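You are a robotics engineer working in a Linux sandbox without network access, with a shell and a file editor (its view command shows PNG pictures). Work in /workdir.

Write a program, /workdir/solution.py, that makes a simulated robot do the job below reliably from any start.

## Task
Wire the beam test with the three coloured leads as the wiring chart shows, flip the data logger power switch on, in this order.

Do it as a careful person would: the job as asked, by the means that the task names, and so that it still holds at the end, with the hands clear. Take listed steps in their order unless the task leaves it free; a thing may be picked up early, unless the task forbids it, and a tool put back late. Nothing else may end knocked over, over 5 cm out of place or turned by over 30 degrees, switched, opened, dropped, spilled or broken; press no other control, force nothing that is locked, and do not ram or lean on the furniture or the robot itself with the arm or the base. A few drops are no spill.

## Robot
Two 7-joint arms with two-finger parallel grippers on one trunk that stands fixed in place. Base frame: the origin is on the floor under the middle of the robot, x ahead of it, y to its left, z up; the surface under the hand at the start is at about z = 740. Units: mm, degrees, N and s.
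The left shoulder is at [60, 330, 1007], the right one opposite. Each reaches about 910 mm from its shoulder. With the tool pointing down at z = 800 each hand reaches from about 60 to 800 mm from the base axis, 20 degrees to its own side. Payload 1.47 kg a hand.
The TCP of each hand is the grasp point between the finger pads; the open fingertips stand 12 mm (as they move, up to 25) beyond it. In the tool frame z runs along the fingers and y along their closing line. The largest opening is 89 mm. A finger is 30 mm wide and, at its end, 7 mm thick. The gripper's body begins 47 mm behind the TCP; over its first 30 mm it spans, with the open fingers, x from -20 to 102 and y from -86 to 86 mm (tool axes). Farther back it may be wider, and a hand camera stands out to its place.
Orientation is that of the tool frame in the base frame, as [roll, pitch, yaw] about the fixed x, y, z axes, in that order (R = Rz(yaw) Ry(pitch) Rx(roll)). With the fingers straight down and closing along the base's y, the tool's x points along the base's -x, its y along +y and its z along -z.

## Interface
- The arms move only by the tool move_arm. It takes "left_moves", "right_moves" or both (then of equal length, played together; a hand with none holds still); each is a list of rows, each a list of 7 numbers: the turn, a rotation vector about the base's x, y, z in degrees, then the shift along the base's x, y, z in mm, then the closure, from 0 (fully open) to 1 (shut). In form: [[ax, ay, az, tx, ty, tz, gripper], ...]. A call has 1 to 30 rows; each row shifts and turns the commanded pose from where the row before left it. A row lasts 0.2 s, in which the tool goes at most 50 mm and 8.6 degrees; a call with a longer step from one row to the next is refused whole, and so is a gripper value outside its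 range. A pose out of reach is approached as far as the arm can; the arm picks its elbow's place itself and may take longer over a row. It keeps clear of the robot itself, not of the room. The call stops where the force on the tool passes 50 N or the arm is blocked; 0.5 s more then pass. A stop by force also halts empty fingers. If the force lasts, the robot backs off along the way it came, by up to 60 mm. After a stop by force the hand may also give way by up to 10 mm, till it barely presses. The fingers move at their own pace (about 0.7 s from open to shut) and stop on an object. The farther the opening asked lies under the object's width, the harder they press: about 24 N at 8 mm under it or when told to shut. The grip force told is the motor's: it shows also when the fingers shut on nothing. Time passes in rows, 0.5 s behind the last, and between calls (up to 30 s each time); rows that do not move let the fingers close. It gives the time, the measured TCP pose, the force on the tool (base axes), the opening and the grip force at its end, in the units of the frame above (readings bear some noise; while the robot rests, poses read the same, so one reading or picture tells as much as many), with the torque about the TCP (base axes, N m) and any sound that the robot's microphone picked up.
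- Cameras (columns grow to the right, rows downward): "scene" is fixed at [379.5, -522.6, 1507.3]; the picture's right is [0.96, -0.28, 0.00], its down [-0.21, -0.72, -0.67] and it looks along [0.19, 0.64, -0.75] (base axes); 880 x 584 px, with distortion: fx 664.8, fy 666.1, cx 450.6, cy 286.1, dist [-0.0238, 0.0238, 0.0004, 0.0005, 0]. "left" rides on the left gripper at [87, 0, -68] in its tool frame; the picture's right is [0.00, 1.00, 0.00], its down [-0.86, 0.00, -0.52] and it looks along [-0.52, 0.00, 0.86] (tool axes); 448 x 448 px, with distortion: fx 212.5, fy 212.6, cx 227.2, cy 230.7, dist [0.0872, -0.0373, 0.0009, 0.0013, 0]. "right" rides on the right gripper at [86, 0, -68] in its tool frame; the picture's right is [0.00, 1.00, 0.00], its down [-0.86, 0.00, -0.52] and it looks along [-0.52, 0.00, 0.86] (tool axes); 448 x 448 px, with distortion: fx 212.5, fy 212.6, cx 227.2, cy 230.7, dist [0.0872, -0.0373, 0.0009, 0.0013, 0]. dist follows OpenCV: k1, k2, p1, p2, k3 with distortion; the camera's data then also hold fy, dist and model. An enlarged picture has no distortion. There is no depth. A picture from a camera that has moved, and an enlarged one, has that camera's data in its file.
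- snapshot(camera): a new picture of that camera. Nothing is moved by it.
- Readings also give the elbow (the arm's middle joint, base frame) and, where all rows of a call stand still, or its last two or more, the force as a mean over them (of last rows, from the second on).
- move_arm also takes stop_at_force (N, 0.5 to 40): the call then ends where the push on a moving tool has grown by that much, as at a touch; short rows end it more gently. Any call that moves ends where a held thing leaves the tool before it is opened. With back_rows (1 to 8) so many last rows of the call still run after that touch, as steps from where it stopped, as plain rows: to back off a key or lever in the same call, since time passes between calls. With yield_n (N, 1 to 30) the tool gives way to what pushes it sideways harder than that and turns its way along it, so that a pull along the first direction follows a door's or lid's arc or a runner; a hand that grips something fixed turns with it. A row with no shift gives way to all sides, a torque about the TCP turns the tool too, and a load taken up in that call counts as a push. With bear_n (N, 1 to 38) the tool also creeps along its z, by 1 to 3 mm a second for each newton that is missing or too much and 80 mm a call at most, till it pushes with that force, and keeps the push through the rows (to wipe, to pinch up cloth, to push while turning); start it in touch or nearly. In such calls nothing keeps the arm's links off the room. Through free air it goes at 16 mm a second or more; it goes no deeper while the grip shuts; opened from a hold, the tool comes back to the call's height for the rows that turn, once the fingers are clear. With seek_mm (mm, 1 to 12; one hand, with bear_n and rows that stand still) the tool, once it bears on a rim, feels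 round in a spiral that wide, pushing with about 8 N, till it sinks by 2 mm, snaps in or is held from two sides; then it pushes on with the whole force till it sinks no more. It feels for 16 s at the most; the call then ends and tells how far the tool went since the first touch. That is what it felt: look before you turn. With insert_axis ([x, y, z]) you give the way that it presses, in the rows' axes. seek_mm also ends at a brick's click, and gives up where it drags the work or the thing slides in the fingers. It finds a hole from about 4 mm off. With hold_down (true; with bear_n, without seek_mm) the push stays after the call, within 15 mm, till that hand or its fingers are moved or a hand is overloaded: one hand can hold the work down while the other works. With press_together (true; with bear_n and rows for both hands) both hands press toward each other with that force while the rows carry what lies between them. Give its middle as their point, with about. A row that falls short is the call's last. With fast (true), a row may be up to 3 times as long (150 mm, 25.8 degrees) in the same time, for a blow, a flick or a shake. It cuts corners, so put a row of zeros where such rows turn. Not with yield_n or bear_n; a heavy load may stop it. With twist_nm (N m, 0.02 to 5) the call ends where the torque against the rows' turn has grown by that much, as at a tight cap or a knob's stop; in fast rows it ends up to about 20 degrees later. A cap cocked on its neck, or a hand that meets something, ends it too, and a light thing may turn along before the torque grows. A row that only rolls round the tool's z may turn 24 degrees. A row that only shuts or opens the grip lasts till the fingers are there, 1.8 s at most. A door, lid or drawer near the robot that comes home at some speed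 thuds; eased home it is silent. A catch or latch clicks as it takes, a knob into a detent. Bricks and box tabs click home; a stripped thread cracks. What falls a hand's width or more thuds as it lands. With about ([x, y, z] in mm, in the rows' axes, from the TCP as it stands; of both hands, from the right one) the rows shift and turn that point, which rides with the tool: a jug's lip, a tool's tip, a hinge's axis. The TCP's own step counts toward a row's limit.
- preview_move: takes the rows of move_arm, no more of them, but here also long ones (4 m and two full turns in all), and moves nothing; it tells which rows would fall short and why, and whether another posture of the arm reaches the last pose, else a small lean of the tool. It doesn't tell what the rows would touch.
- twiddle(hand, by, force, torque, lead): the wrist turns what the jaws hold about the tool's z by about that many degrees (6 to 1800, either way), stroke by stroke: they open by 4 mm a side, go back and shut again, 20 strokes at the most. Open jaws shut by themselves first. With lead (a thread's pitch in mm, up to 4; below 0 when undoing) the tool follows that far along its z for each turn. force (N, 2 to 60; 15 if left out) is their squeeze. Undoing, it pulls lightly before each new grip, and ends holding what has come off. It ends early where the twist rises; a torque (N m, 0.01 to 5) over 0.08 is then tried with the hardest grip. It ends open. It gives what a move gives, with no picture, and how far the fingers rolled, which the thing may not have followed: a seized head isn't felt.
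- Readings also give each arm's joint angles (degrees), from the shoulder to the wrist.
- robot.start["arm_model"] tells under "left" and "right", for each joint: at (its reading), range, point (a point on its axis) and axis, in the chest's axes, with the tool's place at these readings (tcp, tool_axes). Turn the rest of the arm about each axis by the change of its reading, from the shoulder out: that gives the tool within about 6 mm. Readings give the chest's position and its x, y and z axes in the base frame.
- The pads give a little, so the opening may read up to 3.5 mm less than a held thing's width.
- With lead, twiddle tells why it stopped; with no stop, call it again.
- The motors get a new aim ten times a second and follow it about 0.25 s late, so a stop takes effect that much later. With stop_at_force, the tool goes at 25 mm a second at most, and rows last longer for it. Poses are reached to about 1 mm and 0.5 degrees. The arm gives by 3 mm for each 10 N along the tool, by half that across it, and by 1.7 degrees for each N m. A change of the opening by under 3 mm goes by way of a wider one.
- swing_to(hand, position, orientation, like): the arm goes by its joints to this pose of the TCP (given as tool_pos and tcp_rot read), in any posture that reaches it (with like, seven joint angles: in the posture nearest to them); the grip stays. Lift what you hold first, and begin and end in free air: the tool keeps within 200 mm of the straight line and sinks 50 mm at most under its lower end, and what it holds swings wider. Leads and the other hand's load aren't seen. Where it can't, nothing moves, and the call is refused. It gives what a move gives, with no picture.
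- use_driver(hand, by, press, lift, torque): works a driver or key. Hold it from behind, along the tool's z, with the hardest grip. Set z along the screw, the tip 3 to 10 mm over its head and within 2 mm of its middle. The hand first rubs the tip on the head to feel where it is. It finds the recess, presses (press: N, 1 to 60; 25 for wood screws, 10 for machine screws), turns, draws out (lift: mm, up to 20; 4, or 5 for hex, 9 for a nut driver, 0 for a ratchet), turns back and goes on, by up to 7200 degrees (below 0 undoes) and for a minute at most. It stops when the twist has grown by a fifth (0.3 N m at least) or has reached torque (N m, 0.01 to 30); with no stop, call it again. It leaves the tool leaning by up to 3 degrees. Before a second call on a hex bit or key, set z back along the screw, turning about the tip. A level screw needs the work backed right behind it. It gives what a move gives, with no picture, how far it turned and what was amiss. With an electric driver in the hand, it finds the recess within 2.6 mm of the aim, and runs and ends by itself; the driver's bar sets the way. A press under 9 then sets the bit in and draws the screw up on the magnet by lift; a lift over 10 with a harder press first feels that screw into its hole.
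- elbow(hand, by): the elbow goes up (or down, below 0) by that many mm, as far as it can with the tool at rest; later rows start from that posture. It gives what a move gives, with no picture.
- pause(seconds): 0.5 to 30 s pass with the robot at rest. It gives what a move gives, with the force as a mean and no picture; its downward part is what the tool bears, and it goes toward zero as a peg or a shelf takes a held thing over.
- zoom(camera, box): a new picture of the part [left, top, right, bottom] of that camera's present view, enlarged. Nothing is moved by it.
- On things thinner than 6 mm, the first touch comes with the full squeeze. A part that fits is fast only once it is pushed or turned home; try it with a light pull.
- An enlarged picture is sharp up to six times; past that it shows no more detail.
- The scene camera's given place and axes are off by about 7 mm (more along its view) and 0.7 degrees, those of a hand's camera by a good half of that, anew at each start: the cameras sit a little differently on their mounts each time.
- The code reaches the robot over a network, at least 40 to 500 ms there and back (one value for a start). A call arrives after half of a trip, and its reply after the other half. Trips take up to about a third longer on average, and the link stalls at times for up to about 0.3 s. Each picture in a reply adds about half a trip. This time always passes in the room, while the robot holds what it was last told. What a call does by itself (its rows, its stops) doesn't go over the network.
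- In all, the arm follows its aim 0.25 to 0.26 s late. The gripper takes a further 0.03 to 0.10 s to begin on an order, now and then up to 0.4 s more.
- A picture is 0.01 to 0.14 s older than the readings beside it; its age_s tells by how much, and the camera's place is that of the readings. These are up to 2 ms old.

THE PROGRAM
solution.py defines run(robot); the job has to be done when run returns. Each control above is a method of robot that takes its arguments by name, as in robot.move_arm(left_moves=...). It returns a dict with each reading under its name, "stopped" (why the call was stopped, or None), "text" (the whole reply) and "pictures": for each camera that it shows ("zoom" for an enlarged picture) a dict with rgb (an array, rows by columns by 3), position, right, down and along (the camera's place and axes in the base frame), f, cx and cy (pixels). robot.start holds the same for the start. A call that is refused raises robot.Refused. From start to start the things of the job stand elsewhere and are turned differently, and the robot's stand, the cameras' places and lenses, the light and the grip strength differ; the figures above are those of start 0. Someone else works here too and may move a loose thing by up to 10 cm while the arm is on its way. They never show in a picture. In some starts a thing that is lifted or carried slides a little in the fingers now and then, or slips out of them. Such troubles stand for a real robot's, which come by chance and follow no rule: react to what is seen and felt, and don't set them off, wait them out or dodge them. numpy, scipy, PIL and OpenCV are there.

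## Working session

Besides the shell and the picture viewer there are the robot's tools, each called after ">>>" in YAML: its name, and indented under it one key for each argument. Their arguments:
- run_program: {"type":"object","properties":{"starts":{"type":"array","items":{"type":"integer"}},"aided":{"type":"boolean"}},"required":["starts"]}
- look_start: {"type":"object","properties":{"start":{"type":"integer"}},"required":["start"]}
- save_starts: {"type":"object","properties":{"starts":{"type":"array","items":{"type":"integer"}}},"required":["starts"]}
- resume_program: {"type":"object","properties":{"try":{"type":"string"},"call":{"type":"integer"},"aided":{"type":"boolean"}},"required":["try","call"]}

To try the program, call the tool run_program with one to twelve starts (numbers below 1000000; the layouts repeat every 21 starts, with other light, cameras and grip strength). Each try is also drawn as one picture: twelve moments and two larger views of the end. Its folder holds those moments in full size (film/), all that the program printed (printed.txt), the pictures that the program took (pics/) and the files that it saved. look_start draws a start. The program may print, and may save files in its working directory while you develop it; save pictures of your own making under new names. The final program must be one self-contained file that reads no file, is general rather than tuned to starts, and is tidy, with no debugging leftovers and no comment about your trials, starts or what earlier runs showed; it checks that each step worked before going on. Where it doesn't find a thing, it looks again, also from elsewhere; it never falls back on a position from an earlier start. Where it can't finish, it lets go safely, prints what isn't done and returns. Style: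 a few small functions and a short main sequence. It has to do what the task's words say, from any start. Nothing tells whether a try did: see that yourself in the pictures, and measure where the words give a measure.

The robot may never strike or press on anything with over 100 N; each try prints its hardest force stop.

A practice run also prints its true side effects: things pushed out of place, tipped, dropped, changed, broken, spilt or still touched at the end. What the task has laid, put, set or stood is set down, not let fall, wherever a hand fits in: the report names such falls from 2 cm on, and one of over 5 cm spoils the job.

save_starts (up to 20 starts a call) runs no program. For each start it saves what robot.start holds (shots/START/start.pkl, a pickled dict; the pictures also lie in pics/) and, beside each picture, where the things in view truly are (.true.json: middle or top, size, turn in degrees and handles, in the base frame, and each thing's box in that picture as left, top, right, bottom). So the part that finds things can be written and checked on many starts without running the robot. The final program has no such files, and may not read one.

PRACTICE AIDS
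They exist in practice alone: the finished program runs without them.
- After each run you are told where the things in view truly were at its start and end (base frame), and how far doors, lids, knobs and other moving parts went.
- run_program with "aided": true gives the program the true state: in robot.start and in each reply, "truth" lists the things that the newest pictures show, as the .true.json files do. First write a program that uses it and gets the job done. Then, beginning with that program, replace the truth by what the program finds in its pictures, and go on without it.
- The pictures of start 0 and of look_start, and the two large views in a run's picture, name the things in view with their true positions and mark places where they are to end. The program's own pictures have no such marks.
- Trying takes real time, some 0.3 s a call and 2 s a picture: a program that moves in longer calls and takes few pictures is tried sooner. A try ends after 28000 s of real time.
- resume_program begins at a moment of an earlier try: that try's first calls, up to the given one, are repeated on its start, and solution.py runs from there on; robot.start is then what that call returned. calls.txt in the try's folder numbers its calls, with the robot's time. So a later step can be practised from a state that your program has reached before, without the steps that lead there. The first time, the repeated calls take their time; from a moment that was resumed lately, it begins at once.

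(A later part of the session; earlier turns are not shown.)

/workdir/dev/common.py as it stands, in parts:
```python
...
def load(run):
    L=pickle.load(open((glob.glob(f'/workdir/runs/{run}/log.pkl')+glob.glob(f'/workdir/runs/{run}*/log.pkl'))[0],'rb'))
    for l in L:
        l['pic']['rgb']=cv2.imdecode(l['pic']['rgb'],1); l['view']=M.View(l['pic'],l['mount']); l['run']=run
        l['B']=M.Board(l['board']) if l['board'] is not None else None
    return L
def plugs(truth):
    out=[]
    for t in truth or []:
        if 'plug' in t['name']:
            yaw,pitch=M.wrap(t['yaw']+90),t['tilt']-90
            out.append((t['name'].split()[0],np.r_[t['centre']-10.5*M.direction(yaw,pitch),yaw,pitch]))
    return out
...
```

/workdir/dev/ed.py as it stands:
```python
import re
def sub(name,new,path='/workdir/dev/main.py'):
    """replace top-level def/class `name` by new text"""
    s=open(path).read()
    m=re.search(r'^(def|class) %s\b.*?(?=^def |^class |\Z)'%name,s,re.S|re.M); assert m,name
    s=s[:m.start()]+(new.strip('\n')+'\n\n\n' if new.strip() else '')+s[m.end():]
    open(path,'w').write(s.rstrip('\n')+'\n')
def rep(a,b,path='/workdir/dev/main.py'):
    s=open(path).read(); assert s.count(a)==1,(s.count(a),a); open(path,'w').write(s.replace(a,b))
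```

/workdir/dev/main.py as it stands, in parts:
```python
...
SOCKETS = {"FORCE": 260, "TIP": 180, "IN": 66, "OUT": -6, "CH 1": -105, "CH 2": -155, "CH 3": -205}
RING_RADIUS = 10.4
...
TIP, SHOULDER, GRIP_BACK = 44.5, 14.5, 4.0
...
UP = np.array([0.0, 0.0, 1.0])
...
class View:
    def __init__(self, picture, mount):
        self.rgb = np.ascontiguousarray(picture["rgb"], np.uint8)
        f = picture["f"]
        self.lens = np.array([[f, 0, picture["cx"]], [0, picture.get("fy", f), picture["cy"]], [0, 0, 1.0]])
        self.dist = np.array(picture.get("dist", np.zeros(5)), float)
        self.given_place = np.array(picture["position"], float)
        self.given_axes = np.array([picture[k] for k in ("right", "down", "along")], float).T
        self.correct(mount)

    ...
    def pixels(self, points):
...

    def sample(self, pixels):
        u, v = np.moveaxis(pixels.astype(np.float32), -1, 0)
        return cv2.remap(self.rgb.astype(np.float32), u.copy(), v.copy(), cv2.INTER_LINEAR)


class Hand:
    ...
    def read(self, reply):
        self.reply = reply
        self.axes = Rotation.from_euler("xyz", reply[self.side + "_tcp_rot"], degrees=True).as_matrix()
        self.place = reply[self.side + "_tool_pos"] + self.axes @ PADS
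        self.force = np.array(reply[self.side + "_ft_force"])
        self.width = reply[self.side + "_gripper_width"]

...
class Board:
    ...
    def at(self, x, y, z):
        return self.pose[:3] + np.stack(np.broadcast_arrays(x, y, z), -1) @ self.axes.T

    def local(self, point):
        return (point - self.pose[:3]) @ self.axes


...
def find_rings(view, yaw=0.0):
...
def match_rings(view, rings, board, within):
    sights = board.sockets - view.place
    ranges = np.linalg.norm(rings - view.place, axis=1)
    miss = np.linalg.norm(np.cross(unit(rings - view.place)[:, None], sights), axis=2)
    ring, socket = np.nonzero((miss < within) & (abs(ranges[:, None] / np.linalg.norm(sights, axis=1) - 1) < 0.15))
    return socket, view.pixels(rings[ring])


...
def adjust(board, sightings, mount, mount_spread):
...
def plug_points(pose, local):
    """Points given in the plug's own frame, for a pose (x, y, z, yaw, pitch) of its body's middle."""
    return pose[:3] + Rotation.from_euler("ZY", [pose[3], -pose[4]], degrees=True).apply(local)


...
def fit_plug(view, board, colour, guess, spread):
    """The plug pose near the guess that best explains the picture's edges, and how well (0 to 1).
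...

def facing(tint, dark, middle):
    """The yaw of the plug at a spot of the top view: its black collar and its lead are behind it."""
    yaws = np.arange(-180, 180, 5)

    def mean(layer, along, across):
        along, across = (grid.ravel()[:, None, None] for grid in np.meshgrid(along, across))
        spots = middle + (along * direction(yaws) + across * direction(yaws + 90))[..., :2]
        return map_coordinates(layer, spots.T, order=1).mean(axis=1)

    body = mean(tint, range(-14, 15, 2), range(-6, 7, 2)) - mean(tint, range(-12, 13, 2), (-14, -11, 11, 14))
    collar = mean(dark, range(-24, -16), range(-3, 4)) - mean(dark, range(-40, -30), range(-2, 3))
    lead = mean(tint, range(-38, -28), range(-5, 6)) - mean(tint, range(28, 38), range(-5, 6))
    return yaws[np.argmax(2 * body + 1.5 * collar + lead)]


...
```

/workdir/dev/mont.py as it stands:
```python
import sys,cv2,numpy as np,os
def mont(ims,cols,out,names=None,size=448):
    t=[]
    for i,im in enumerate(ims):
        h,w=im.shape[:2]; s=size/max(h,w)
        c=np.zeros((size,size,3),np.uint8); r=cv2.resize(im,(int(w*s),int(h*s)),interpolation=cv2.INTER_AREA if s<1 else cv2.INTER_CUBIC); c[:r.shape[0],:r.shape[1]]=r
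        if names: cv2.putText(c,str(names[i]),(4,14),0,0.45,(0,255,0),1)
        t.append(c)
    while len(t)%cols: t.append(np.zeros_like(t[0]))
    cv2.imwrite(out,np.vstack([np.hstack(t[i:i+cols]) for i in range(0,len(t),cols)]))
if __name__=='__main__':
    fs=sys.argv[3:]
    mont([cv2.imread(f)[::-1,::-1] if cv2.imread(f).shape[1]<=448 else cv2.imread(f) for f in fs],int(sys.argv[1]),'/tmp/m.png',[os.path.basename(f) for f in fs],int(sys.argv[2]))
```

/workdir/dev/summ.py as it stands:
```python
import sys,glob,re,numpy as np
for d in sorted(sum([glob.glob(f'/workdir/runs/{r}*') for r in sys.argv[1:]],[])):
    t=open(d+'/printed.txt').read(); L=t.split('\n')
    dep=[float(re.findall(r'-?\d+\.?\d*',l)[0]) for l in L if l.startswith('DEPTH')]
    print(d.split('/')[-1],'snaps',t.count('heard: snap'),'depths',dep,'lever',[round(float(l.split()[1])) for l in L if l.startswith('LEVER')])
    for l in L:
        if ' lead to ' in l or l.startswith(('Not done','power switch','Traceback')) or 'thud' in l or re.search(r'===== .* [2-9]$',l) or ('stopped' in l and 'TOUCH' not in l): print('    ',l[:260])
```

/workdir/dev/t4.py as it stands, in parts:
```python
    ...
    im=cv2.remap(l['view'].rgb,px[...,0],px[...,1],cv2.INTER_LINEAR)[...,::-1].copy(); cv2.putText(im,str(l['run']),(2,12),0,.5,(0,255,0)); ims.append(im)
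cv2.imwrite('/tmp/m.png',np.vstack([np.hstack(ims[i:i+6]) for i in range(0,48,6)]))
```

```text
truly, at the start (base frame, mm): red signal lead middle [625.0, 235.0, 755.0]; red plug middle [637.0, 362.0, 759.0], turned -38.0 degrees; red plug middle [638.0, 108.0, 759.0], turned -142.0 degrees; blue signal lead middle [625.0, -105.0, 755.0]; blue plug middle [637.0, 22.0, 759.0], turned -38.0 degrees; blue plug middle [638.0, -232.0, 759.0], turned -142.0 degrees; yellow signal lead middle [546.0, 62.0, 754.0]; yellow plug middle [555.0, 311.0, 759.0], turned 0.0 degrees; yellow plug middle [555.0, -181.0, 759.0], turned 180.0 degrees; data logger power switch middle [686.0, -195.0, 783.0], turned to -0.0 degrees (shut 0.0, open 44.0)
truly, at the end (base frame, mm): red signal lead middle [660.0, 190.0, 777.0]; red plug middle [696.0, 245.0, 794.0], turned -90.0 degrees; red plug middle [695.0, 131.0, 794.0], turned -90.0 degrees; blue signal lead middle [655.0, -16.0, 780.0]; blue plug middle [696.0, 59.0, 794.0], turned -90.0 degrees; blue plug middle [696.0, -90.0, 794.0], turned -90.0 degrees; yellow signal lead middle [600.0, 135.0, 771.0]; yellow plug middle [696.0, 325.0, 794.0], turned -90.0 degrees; yellow plug middle [696.0, -40.0, 794.0], turned -90.0 degrees; data logger power switch middle [686.0, -207.0, 783.0], turned to 44.0 degrees (shut 0.0, open 44.0); beam test board middle [640.0, 65.0, 813.0], turned -90.0 degrees; folded blue t-shirt middle [842.0, -399.0, 779.0], turned 91.0 degrees; green t-shirt middle [860.0, -399.0, 801.0], its own corners (two of the hem, then the upper outer ends) [[740.0, -423.0, 802.0], [742.0, -358.0, 799.0], [828.0, -329.0, 799.0], [827.0, -472.0, 801.0]], the middle of its top edge [734.0, -402.0, 797.0], 27%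 lying open; folded blue t-shirt middle [849.0, -404.0, 758.0], turned 89.0 degrees; shirt board middle [845.0, -400.0, 744.0], turned -90.0 degrees
truly, parts that move: data logger power switch turns from 0 (shut) to 44 (open) degrees: -0 at the start, -0 to 44 on the way, 44 at the end
                                                                                                                                                                                                                                                                                                                                                                                                                                                                                                                                                                                                                                                                                                                                                                                                                                                                                                                                                                                                                                                                                                                                                                                                                                                                                                                                                                                                                                                                                                                                                                                                                                                                                                                                                                                                                                                                                                                                                                                                                                                                                                                                                                                            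                                                                                                                                                                                                                                                                                                                                                                                                      .

start 42: the program ran to its end; ended at 510 s after 261 calls; force stops 0; side effects: none; picture: runs/013_start42/film.png
truly, at the start (base frame, mm): red signal lead middle [625.0, 235.0, 755.0]; red plug middle [637.0, 362.0, 759.0], turned -38.0 degrees; red plug middle [638.0, 108.0, 759.0], turned -142.0 degrees; blue signal lead middle [625.0, -105.0, 755.0]; blue plug middle [637.0, 22.0, 759.0], turned -38.0 degrees; blue plug middle [638.0, -232.0, 759.0], turned -142.0 degrees; yellow signal lead middle [546.0, 62.0, 754.0]; yellow plug middle [555.0, 311.0, 759.0], turned 0.0 degrees; yellow plug middle [555.0, -181.0, 759.0], turned 180.0 degrees; data logger power switch middle [686.0, -195.0, 783.0], turned to -0.0 degrees (shut 0.0, open 44.0)
truly, at the end (base frame, mm): red signal lead middle [660.0, 190.0, 776.0]; red plug middle [696.0, 245.0, 794.0], turned -90.0 degrees; red plug middle [695.0, 131.0, 794.0], turned -90.0 degrees; blue signal lead middle [654.0, -16.0, 777.0]; blue plug middle [696.0, 59.0, 794.0], turned -90.0 degrees; blue plug middle [696.0, -90.0, 794.0], turned -90.0 degrees; yellow signal lead middle [600.0, 135.0, 770.0]; yellow plug middle [696.0, 325.0, 794.0], turned -90.0 degrees; yellow plug middle [696.0, -40.0, 794.0], turned -90.0 degrees; data logger power switch middle [686.0, -207.0, 783.0], turned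 to 44.0 degrees (shut 0.0, open 44.0); beam test board middle [640.0, 65.0, 813.0], turned -90.0 degrees; folded blue t-shirt middle [842.0, -399.0, 779.0], turned 91.0 degrees; green t-shirt middle [860.0, -399.0, 801.0], its own corners (two of the hem, then the upper outer ends) [[740.0, -423.0, 802.0], [742.0, -358.0, 799.0], [828.0, -329.0, 799.0], [827.0, -472.0, 801.0]], the middle of its top edge [734.0, -402.0, 797.0], 27% lying open; folded blue t-shirt middle [849.0, -404.0, 758.0], turned 89.0 degrees; shirt board middle [845.0, -400.0, 744.0], turned -90.0 degrees
truly, parts that move: data logger power switch turns from 0 (shut) to 44 (open) degrees: -0 at the start, -0 to 44 on the way, 44 at the end
                                                                                                                                                                                                                                                                                                                                                                                                                                                                                                                                                                                                                                                                                                                                                                                                                                                                                                                                                                                                                                                                                                                                                                                                                                                                                                                                                                                                                                                                                                                                                                                                                                                                                                                                        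                                                                                                                                                                                                                                                                                                                                                                                                                                                                                                                                                                                                                                                                                                                                                                                                                                                          .
```

```bash
cd /workdir; python dev/summ.py 013; grep -h -o "heard: [a-z, ]*" runs/01[23]*/printed.txt | sort | uniq -c
```

```text
013_start10 snaps 6 depths [11.6, 31.6, 12.5, 31.0, 13.0, 31.0, 13.4, 31.7, 12.7, 30.9, 13.2, 32.2] lever [-26, 24]
013_start11 snaps 6 depths [12.3, 30.3, 13.6, 31.8, 11.4, 30.8, 12.3, 32.7, 1.6, 13.7, 32.6, 13.2, 33.3] lever [-26, 23]
013_start13 snaps 6 depths [13.0, 32.4, 13.4, 30.9, 13.6, 30.4, 12.4, 32.0, 13.8, 32.7, 13.4, 31.5] lever [-26, 24]
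013_start14 snaps 6 depths [13.5, 30.5, 13.4, 30.6, 13.4, 31.9, 13.1, 32.1, 12.5, 31.0, 13.3, 32.3] lever [-26, 23]
013_start16 snaps 6 depths [10.4, 31.2, 13.2, 32.1, 11.9, 30.6, 13.1, 31.9, 13.8, 30.4, 12.3, 29.9] lever [-26, 24]
013_start17 snaps 6 depths [0.9, 12.2, 30.1, 13.5, 30.8, 12.0, 31.0, 12.7, 33.6, 13.6, 32.0, 4.4, 12.5, 30.9] lever [-26, 24]
013_start19 snaps 6 depths [12.6, 29.5, 13.4, 30.4, 12.1, 30.6, 13.4, 32.7, 14.5, 31.7, 12.6, 31.9] lever [-26, 22]
013_start21 snaps 6 depths [13.1, 30.7, 12.9, 31.2, 12.6, 30.6, 13.1, 32.6, 12.8, 32.0, 13.4, 31.5] lever [-25, 24]
013_start42 snaps 6 depths [13.9, 29.7, 12.5, 30.4, 12.4, 31.2, 12.9, 31.8, 14.1, 32.7, 1.8, 12.2, 30.3] lever [-25, 24]
013_start5 snaps 6 depths [12.3, 29.3, 13.3, 30.4, 3.1, 3.0, 11.5, 30.8, 12.4, 31.6, 12.0, 30.5, 12.8, 31.7] lever [-26, 24]
013_start7 snaps 6 depths [13.5, 29.8, 12.7, 31.9, 11.6, 30.1, 12.3, 31.7, 12.1, 31.1, 12.3, 30.9] lever [-26, 23]
013_start8 snaps 6 depths [13.0, 31.3, 11.7, 29.1, 2.2, 11.6, 29.8, 4.5, 13.0, 31.9, 30.8, 12.3, 30.7, 12.6, 32.1] lever [-25, 24]
     ===== blue CH 2 2
      1 heard: click
     15 heard: click stopped in row 
     96 heard: snap
```

```bash
cd /workdir; awk '/===== blue CH 2 0/{n++} n==1' runs/013_start8/printed.txt | sed -n '22,66p' | grep -v ADJUST | sed 's/ q \[[^]]*\]//; s/ [ryB]([^)]*)//g' | cut -c1-200
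```

```text
151 zoom zoom<close_look<start_pin b(696 9 794 0 0) b(614 -142 798 0 0)
FIT blue [ -94.6 -156.6    3.6] [ 605.2 -142.1  797.8   -0.4    0.7] [0.52 0.52]
152 253.1 R go<aim<start_pin [635.1, -139.4, 815.7] 0 F [-0.9, 0.6, 0.0] w 14.8
153 254.1 R feel<start_pin<connect [640.6, -140.7, 813.7] 0 F [-0.2, -0.5, -0.2] w 14.8
154 256.4 R feel<start_pin<connect [649.9, -140.5, 813.7] 0 F [-0.5, -0.9, 0.8] w 14.8 stopped in row 8 (right hand): TOUCH
DEPTH [   4.5 -155.    -1.4]
155 258.5 R go<start_pin<connect [596.1, -140.8, 817.3] 0 F [0.1, -0.1, 0.0] w 14.8
156 snapshot look<start_pin<connect b(696 9 794 0 0) b(614 -141 797 0 0)
157 zoom zoom<close_look<start_pin b(696 9 794 0 0) b(614 -141 797 0 0)
FIT blue [ -93.5 -155.6    2. ] [ 605.1 -140.7  796.2    0.2   -0.3] [0.54 0.54]
158 261.1 R go<aim<start_pin [632.3, -141.0, 814.2] 0 F [-0.1, -0.5, -0.2] w 14.8
159 262.4 R feel<start_pin<connect [642.2, -139.3, 816.1] 0 F [0.0, -0.6, -0.2] w 14.8
160 264.9 R feel<start_pin<connect [658.0, -140.2, 814.7] 0 F [-1.7, 2.1, -0.8] w 14.8
DEPTH [  13.  -154.9   -0.6]
161 268.8 L go<steady<push_home [715.3, 92.7, 878.0] -15 F [-0.5, -0.5, -0.4] w 0.3
162 270.9 L feel<steady<push_home [715.8, 91.3, 865.5] -15 F [-0.5, -0.5, 1.1] w 0.3 stopped in row 6 (left hand): TOUCH
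163 272.7 L shift<steady<push_home [715.6, 91.3, 865.4] -15 F [-1.0, 0.9, 17.0] w 0.3
164 274.4 L shift<steady<push_home [715.4, 91.4, 865.5] -15 F [3.4, 1.6, 19.8] w 0.3
165 277.5 R feel<push_home<connect [677.0, -140.1, 814.9] 0 F [-9.3, -1.7, 2.1] w 14.8 heard: snap
DEPTH [  31.9 -154.9   -0.4]
166 278.9 R shift<push_home<connect [677.0, -140.3, 814.8] 0 F [-1.9, 1.8, -1.7] w 14.8
167 280.2 R grip<push_home<connect [676.8, -141.1, 815.5] 0 F [0.6, 0.1, 0.1] w 24.9
168 282.1 R go<push_home<connect [666.7, -139.9, 859.7] 0 F [-0.2, -0.1, 1.4] w 24.9
169 285.7 L go<park<push_home [461.4, 300.2, 941.3] 0 F [-0.7, -0.8, -0.7] w 0.3
===== blue CH 2 1
170 287.2 R go<plug_in_socket<connect [636.5, -140.9, 874.8] 0 F [1.1, 0.9, 0.0] w 30.6
171 snapshot look<plug_in_socket<connect b(696 9 794 0 0) b(695 -140 794 0 0)
172 zoom zoom<close_look<plug_in_socket b(696 9 794 0 0) b(695 -140 794 0 0)
FIT blue [ -16.7 -155.4    1.7] [ 683.1 -140.2  795.9    0.    -2.8] [0.57 0.58 0.51 0.58]
173 289.8 R go<regrip<connect [674.6, -140.7, 842.4] 0 F [-0.5, 0.1, -0.6] w 25.0
174 293.3 R feel<regrip<connect [677.1, -139.1, 815.8] 0 F [0.4, 0.4, 0.3] w 25.0
175 294.6 R grip<regrip<connect [676.8, -139.5, 815.4] 0 F [-0.8, -0.5, -0.7] w 14.9
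176 295.9 R go<aim<regrip [675.9, -139.9, 814.2] 0 F [-2.8, -2.0, 0.3] w 14.9
177 299.8 L go<steady<push_home [718.6, 93.3, 878.3] -15 F [1.0, 0.5, -0.2] w 0.3
178 301.9 L feel<steady<push_home [717.5, 93.0, 865.6] -15 F [-0.5, 0.3, 0.4] w 0.3 stopped in row 7 (left hand): TOUCH
179 303.8 L shift<steady<push_home [717.1, 93.1, 865.5] -15 F [-0.7, 2.9, 18.7] w 0.3
180 305.3 L shift<steady<push_home [716.8, 93.1, 865.1] -15 F [2.9, 2.6, 21.9] w 0.3
181 307.0 R feel<push_home<connect [676.9, -139.2, 814.8] 0 F [-13.0, -3.8, 3.6] w 14.9
182 308.7 R feel<push_home<connect [679.2, -139.5, 814.5] 0 F [1.0, -0.3, 0.8] w 14.9 stopped in row 5 (right hand): TOUCH
DEPTH [  30.8 -155.4    1.1]
183 310.9 R shift<push_home<connect [679.0, -139.5, 814.5] 0 F [0.5, 0.6, -0.1] w 14.9
184 313.0 R grip<push_home<connect [679.1, -139.5, 815.0] 0 F [-0.2, -0.8, 0.6] w 24.4
185 314.9 R go<push_home<connect [668.2, -139.4, 859.4] 0 F [-0.8, 0.3, 0.2] w 24.4
```

```bash
cd /workdir/dev; cat > t8.py <<'E'
from common import *
import re
rows=[]
for d in sorted(sum([glob.glob(f'/workdir/runs/{r}*') for r in sys.argv[1:]],[])):
    r=d.split('/')[-1]; P={l['n']:l for l in load(r)}; L=open(d+'/printed.txt').read().split('\n')
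    for i,l in enumerate(L):
        if 'zoom<close_look<start_pin' in l:
            n=int(l.split()[0]); p=P[n]
            f=np.array(re.findall(r'\[([^]]*)\]',L[i+1])[1].split(),float)
            t=min([q for c,q in plugs(p['truth'])],key=lambda q:np.linalg.norm(q[:3]-f[:3]))
            j=[k for k in range(i,i+9) if L[k].startswith('DEPTH')]
            if not j: continue
            j=j[0]; dep=np.array(re.findall(r'\[([^]]*)\]',L[j])[0].split(),float)
            F=eval(re.findall(r'F (\[[^]]*\])',L[j-1])[0]); pos=[np.array(eval(re.findall(r'(\[[^]]*\])',L[k])[0])) for k in (j-3,j-2,j-1)]
            e=M.plug_points(f,[44.5,0,0])-M.plug_points(t,[44.5,0,0])
            rows.append(np.r_[dep,e,F,t[3:]-[p['board'][3],0],t[:3]-p['place']])
            if dep[0]<8: print(r,n,'tip',dep,'fit err',e,'F',F,'path',(pos[0]-pos[2])[1:],(pos[1]-pos[2])[1:],'B',p['board'])
rows=np.array(rows); ok=rows[rows[:,0]>8]; print(len(ok),len(rows)); print(np.percentile(ok,[0,10,50,90,100],axis=0))
E
python t8.py 013
```

```text
013_start11 176 tip [  1.6 260.1  -0.3] fit err [-0.7 -0.3  0.6] F [-0.1, 1.2, 0.6] path [-1.  -0.3] [-0.6  1.4] B [699.6  14.4 794.5  -0.2]
013_start17 55 tip [ 0.9 65.4 -0.1] fit err [-0.6  0.4  0.9] F [-0.5, 1.0, -0.1] path [0.8 1.2] [0.3 0.2] B [699.9 115.6 794.3   0.1]
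013_start17 215 tip [   4.4 -104.8   -0.3] fit err [0.7 0.  0.3] F [-0.2, -0.6, 1.0] path [0. 1.] [-0.4  0. ] B [699.7 115.2 794.2   0. ]
013_start42 208 tip [   1.8 -104.3   -0.3] fit err [-0.4 -0.4  0.4] F [-0.1, 1.5, 0.6] path [-1.1 -0.3] [-0.2 -0.5] B [700.2  64.  793.9  -0.2]
013_start5 114 tip [ 3.1 -5.8  0.1] fit err [0.6 1.  1.4] F [-0.1, 0.3, 0.3] path [0.8 0.7] [-1.1 -0.4] B [699.9  14.5 794.7  -0.1]
013_start5 120 tip [ 3.  -6.2 -0.1] fit err [-0.   1.7  1. ] F [-0.3, 1.1, 0.3] path [ 0.  -1.7] [-0.4  0.8] B [699.5  14.6 794.7   0. ]
013_start8 114 tip [ 2.2 -6.3  0. ] fit err [1.8 0.6 0.8] F [-0.5, 0.5, -0.1] path [0.6 0.1] [ 0.8 -0.1] B [701.3  14.5 794.2  -0.1]
013_start8 151 tip [   4.5 -155.    -1.4] fit err [ 1.7 -0.4  0.3] F [-0.5, -0.9, 0.8] path [1.1 2. ] [-0.2  0. ] B [699.7  14.6 794.2   0. ]
72 80
[[  10.4 -155.6   -0.9   -0.6   -1.    -1.    -4.5   -2.1   -4.2   -2.    -1.     0.7   -0.9   -0.7]
 [  11.9 -154.9   -0.6    0.    -0.3   -0.4   -3.5   -1.2   -2.1   -0.9    0.     1.9   -0.3   -0.4]
 [  12.8   30.2   -0.     1.2    0.5    0.3   -1.6    0.6   -0.2   -0.     0.     3.3    0.1    0.5]
 [  13.6  260.5    0.5    2.4    1.3    1.     2.3    2.4    0.9    0.2    1.     4.7    0.5    1.2]
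 [  14.5  260.8    0.9    2.9    1.7    1.9    4.6    3.5    2.4    1.3    3.     6.6    0.8    1.5]]
```

```bash
cd /workdir/dev; cat > t9.py <<'E'
from common import *
import io,contextlib
np.set_printoptions(precision=2)
runs=[d.split('/')[-1] for d in sorted(glob.glob('/workdir/runs/01[23]*'))]
E={}
for r in runs:
    L=load(r)
    for off in (0,0.5):
        def V(l,m): p=dict(l['pic']); p['cx']-=off; p['cy']-=off; return M.View(p,m)
        mounts={}; 
        for side in ('left','right'):
            C=[l for l in L if 'calibrate' in l['tag'] and l['side']==side]; B=M.Board(C[0]['board'])
            S=[(v,*M.match_rings(v,M.find_rings(v,B.yaw),B,20)) for v in [V(l,np.zeros(6)) for l in C]]
            with contextlib.redirect_stdout(io.StringIO()): mounts[side]=M.adjust(B,S,np.zeros(6),1)
            E.setdefault((off,'mount'),[]).append(np.r_[mounts[side],B.pose[2]])
        for l in L:
            if 'close_look' not in l['tag'] or not plugs(l['truth']): continue
            c,p=min(plugs(l['truth']),key=lambda q:np.linalg.norm(q[1][:3]-l['place']))
            if np.linalg.norm(p[:3]-l['place'])>20: continue
            f,q=M.fit_plug(V(l,mounts[l['side']]),l['B'],c,p,[3,1,2,2,6])
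            E.setdefault((off,'held '+l['side']),[]).append(np.r_[f-p,M.plug_points(f,[44.5,0,0])-M.plug_points(p,[44.5,0,0])])
for k in sorted(E): print(k,np.mean(E[k],0),np.std(E[k],0))
E
OMP_NUM_THREADS=1 python t9.py; python -c "
from common import *
L=load('013_start5'); print([{k:v for k,v in l['pic'].items() if k in ('f','cx','cy','fy')} for l in L if 'zoom' in l['tag']][:3])"
```

```text
(0, 'held left') [1.06 0.39 0.55 0.23 0.05 1.06 0.57 0.58] [0.85 0.49 0.61 0.5  0.37 0.85 0.53 0.54]
(0, 'held right') [ 0.98  0.27  0.07 -0.04  0.05  0.98  0.23  0.1 ] [0.92 0.52 0.55 0.36 0.32 0.92 0.54 0.47]
(0, 'mount') [ -0.02   0.37  -0.61   0.     0.04   0.03 794.22] [2.5  2.22 4.54 0.21 0.24 0.2  0.37]
(0.5, 'held left') [ 0.89 -0.06  0.33  0.22 -0.01  0.89  0.11  0.32] [0.9  0.48 0.62 0.52 0.39 0.9  0.53 0.52]
(0.5, 'held right') [ 0.68 -0.27 -0.02  0.   -0.01  0.68 -0.27 -0.03] [0.9  0.52 0.54 0.34 0.38 0.9  0.55 0.44]
(0.5, 'mount') [ -0.56   0.18  -0.71   0.08   0.02   0.02 794.24] [2.48 2.23 4.51 0.21 0.25 0.19 0.38]
[{'f': 401.9, 'cx': 229.2, 'cy': 146.3}, {'f': 1152.2, 'cx': 308.2, 'cy': 329.7}, {'f': 767.3, 'cx': 228.3, 'cy': 207.0}]
```

```bash
cd /workdir/dev; python - <<'E'
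from ed import *
rep('''[[f, 0, picture["cx"]], [0, picture.get("fy", f), picture["cy"]], [0, 0, 1.0]]''','''[[f, 0, picture["cx"] - 0.5], [0, picture.get("fy", f), picture["cy"] - 0.5], [0, 0, 1]]''')
from common import *
ims=[];names=[]
for r in ['013_start8','013_start42','013_start21']:
    L=[l for l in load(r) if 'close_look<plug_in_socket' in l['tag']][-6:]
    for l in L: ims.append(l['view'].rgb[::-1,::-1,::-1]); names.append(f"{r} {l['n']}")
mont(ims,6,'/tmp/m.png',names,280)
E
```

```text
(no output)
```

View /tmp/m.png

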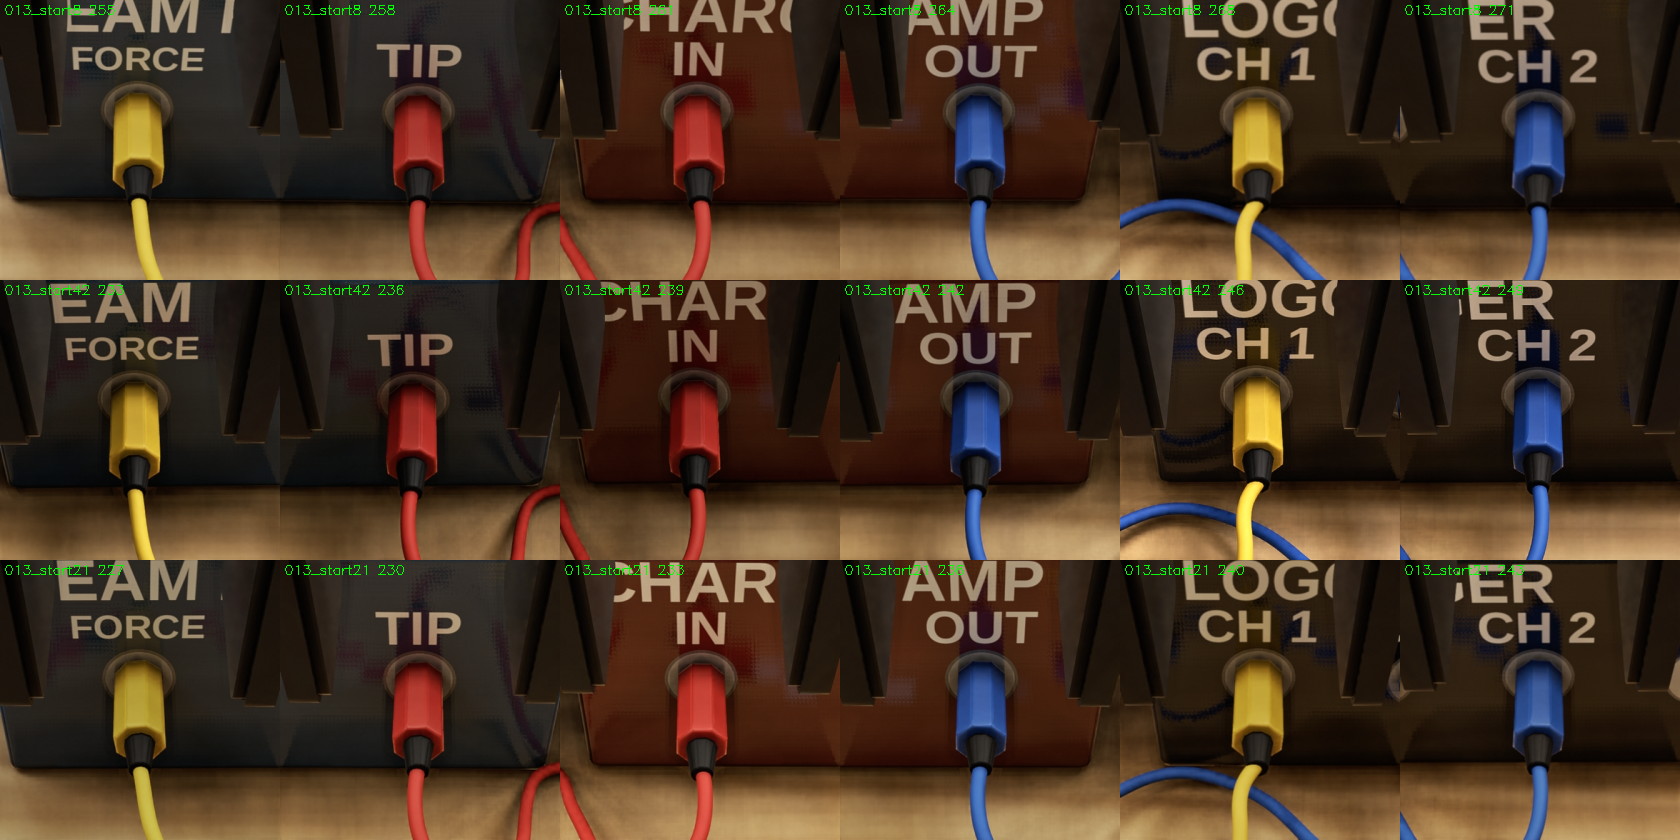

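```bash
cd /workdir/dev; python - <<'E'
from ed import *
rep('''    def sample(self, pixels):''','''    def level(self, point, z):
        """Where the line of sight through the point meets that height."""
        return self.place + (point - self.place) * (z - self.place[2]) / (point[2] - self.place[2])

    def shades(self, points):
        """The logarithm of the colours seen at a grid of points."""
        return np.log(self.sample(self.pixels(points)) + 15)

    def sample(self, pixels):''')
rep('''def facing(''','''def gap_to_socket(view, board, plug):
    """How far the shoulder of a plug in a socket stands off the socket's bright ring."""
    gaps, angles = np.arange(-4, 32, 0.25), np.radians(range(0, 181, 10))
    middles = view.level(plug[:3], board.pose[2]) + (SHOULDER + gaps)[:, None, None] * board.inward
    arc = np.outer(np.cos(angles), board.leftward) + np.outer(np.sin(angles), UP)
    edge = view.shades(middles + (RING_RADIUS - 0.7) * arc) - view.shades(middles + (RING_RADIUS + 0.7) * arc)
    return gaps[np.argmax(np.clip(edge[..., 1], -0.1, 0.3).mean(axis=1))]


def facing(''')
E
cat > t10.py <<'E'
from common import *
runs=[d.split('/')[-1] for d in sorted(glob.glob('/workdir/runs/01[023]*'))]
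E=[]
for r in runs:
    for l in load(r):
        if not('close_look<plug_in_socket' in l['tag'] or r.startswith('010') and l['tag']=='zoom<plug_in'): continue
        c,p=min(plugs(l['truth']),key=lambda q:np.linalg.norm(q[1][:3]-l['place'])); B=l['B']
        if np.linalg.norm(p[:3]-l['place'])<20: continue
        y=min(M.SOCKETS.values(),key=lambda y:abs(y-B.local(p[:3])[1]))
        f,q=max([M.fit_plug(l['view'],B,c,np.r_[B.at(-14.5-g,y,0),B.yaw,0],np.multiply([4,1,.3,1,1.5],w)) for g,w in((0,1),(14,2.5))],key=lambda f:f[1])
        g=M.gap_to_socket(l['view'],B,f); row=[g,-14.5-B.local(l['view'].level(f[:3],B.pose[2]))[0],-14.5-B.local(p[:3])[0],q*100]
        if abs(g)>1.6 or row[2]>3: print(r,l['n'],c,np.array(row))
        if row[2]<3: E.append(row)
print(len(E)); print(np.percentile(E,[0,5,50,95,100],axis=0))
E
OMP_NUM_THREADS=1 python t10.py
```

```text
010_start0 123 blue [ 8.8  8.1  8.8 75.8]
010_start0 183 yellow [12.  11.3 12.2 62.9]
013_start10 160 blue [ 1.8 -0.8 -0.2 63.5]
013_start11 229 yellow [ 1.8 -1.  -1.7 47.9]
013_start11 246 yellow [ 1.8 -0.8 -1.4 50.5]
013_start13 236 blue [ 1.8 -1.9 -1.5 66.6]
013_start13 243 blue [ 1.8 -1.3 -0.7 63.6]
013_start14 160 blue [ 2.2 -0.9 -0.8 66.9]
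013_start14 222 yellow [ 1.8 -1.3 -0.9 61.7]
013_start16 222 yellow [ 2.  -0.5 -0.9 54.9]
013_start16 239 yellow [ 1.8 -0.7 -0.9 54.2]
013_start16 242 blue [ 1.8 -1.5 -0.9 59.7]
013_start17 240 yellow [ 1.8 -0.2  0.9 64.8]
013_start17 249 blue [ 1.8 -0.5  0.7 69.4]
013_start17 253 yellow [ 1.8 -0.6  0.6 56.7]
013_start19 222 yellow [ 2.  -1.1 -0.9 55.3]
013_start19 239 yellow [ 2.  -0.8 -1.1 55.6]
013_start21 70 red [ 2.5 -0.2  1.  55.2]
013_start7 242 blue [ 2.2 -0.  -0.  63.2]
013_start8 135 blue [ 2.  -0.3  1.  65.6]
149
[[-0.5 -4.3 -3.5 46.5]
 [-0.5 -3.3 -2.3 52. ]
 [ 0.5 -1.  -0.4 60.4]
 [ 1.8  0.   0.9 66.9]
 [ 2.5  0.9  1.6 70.7]]
```

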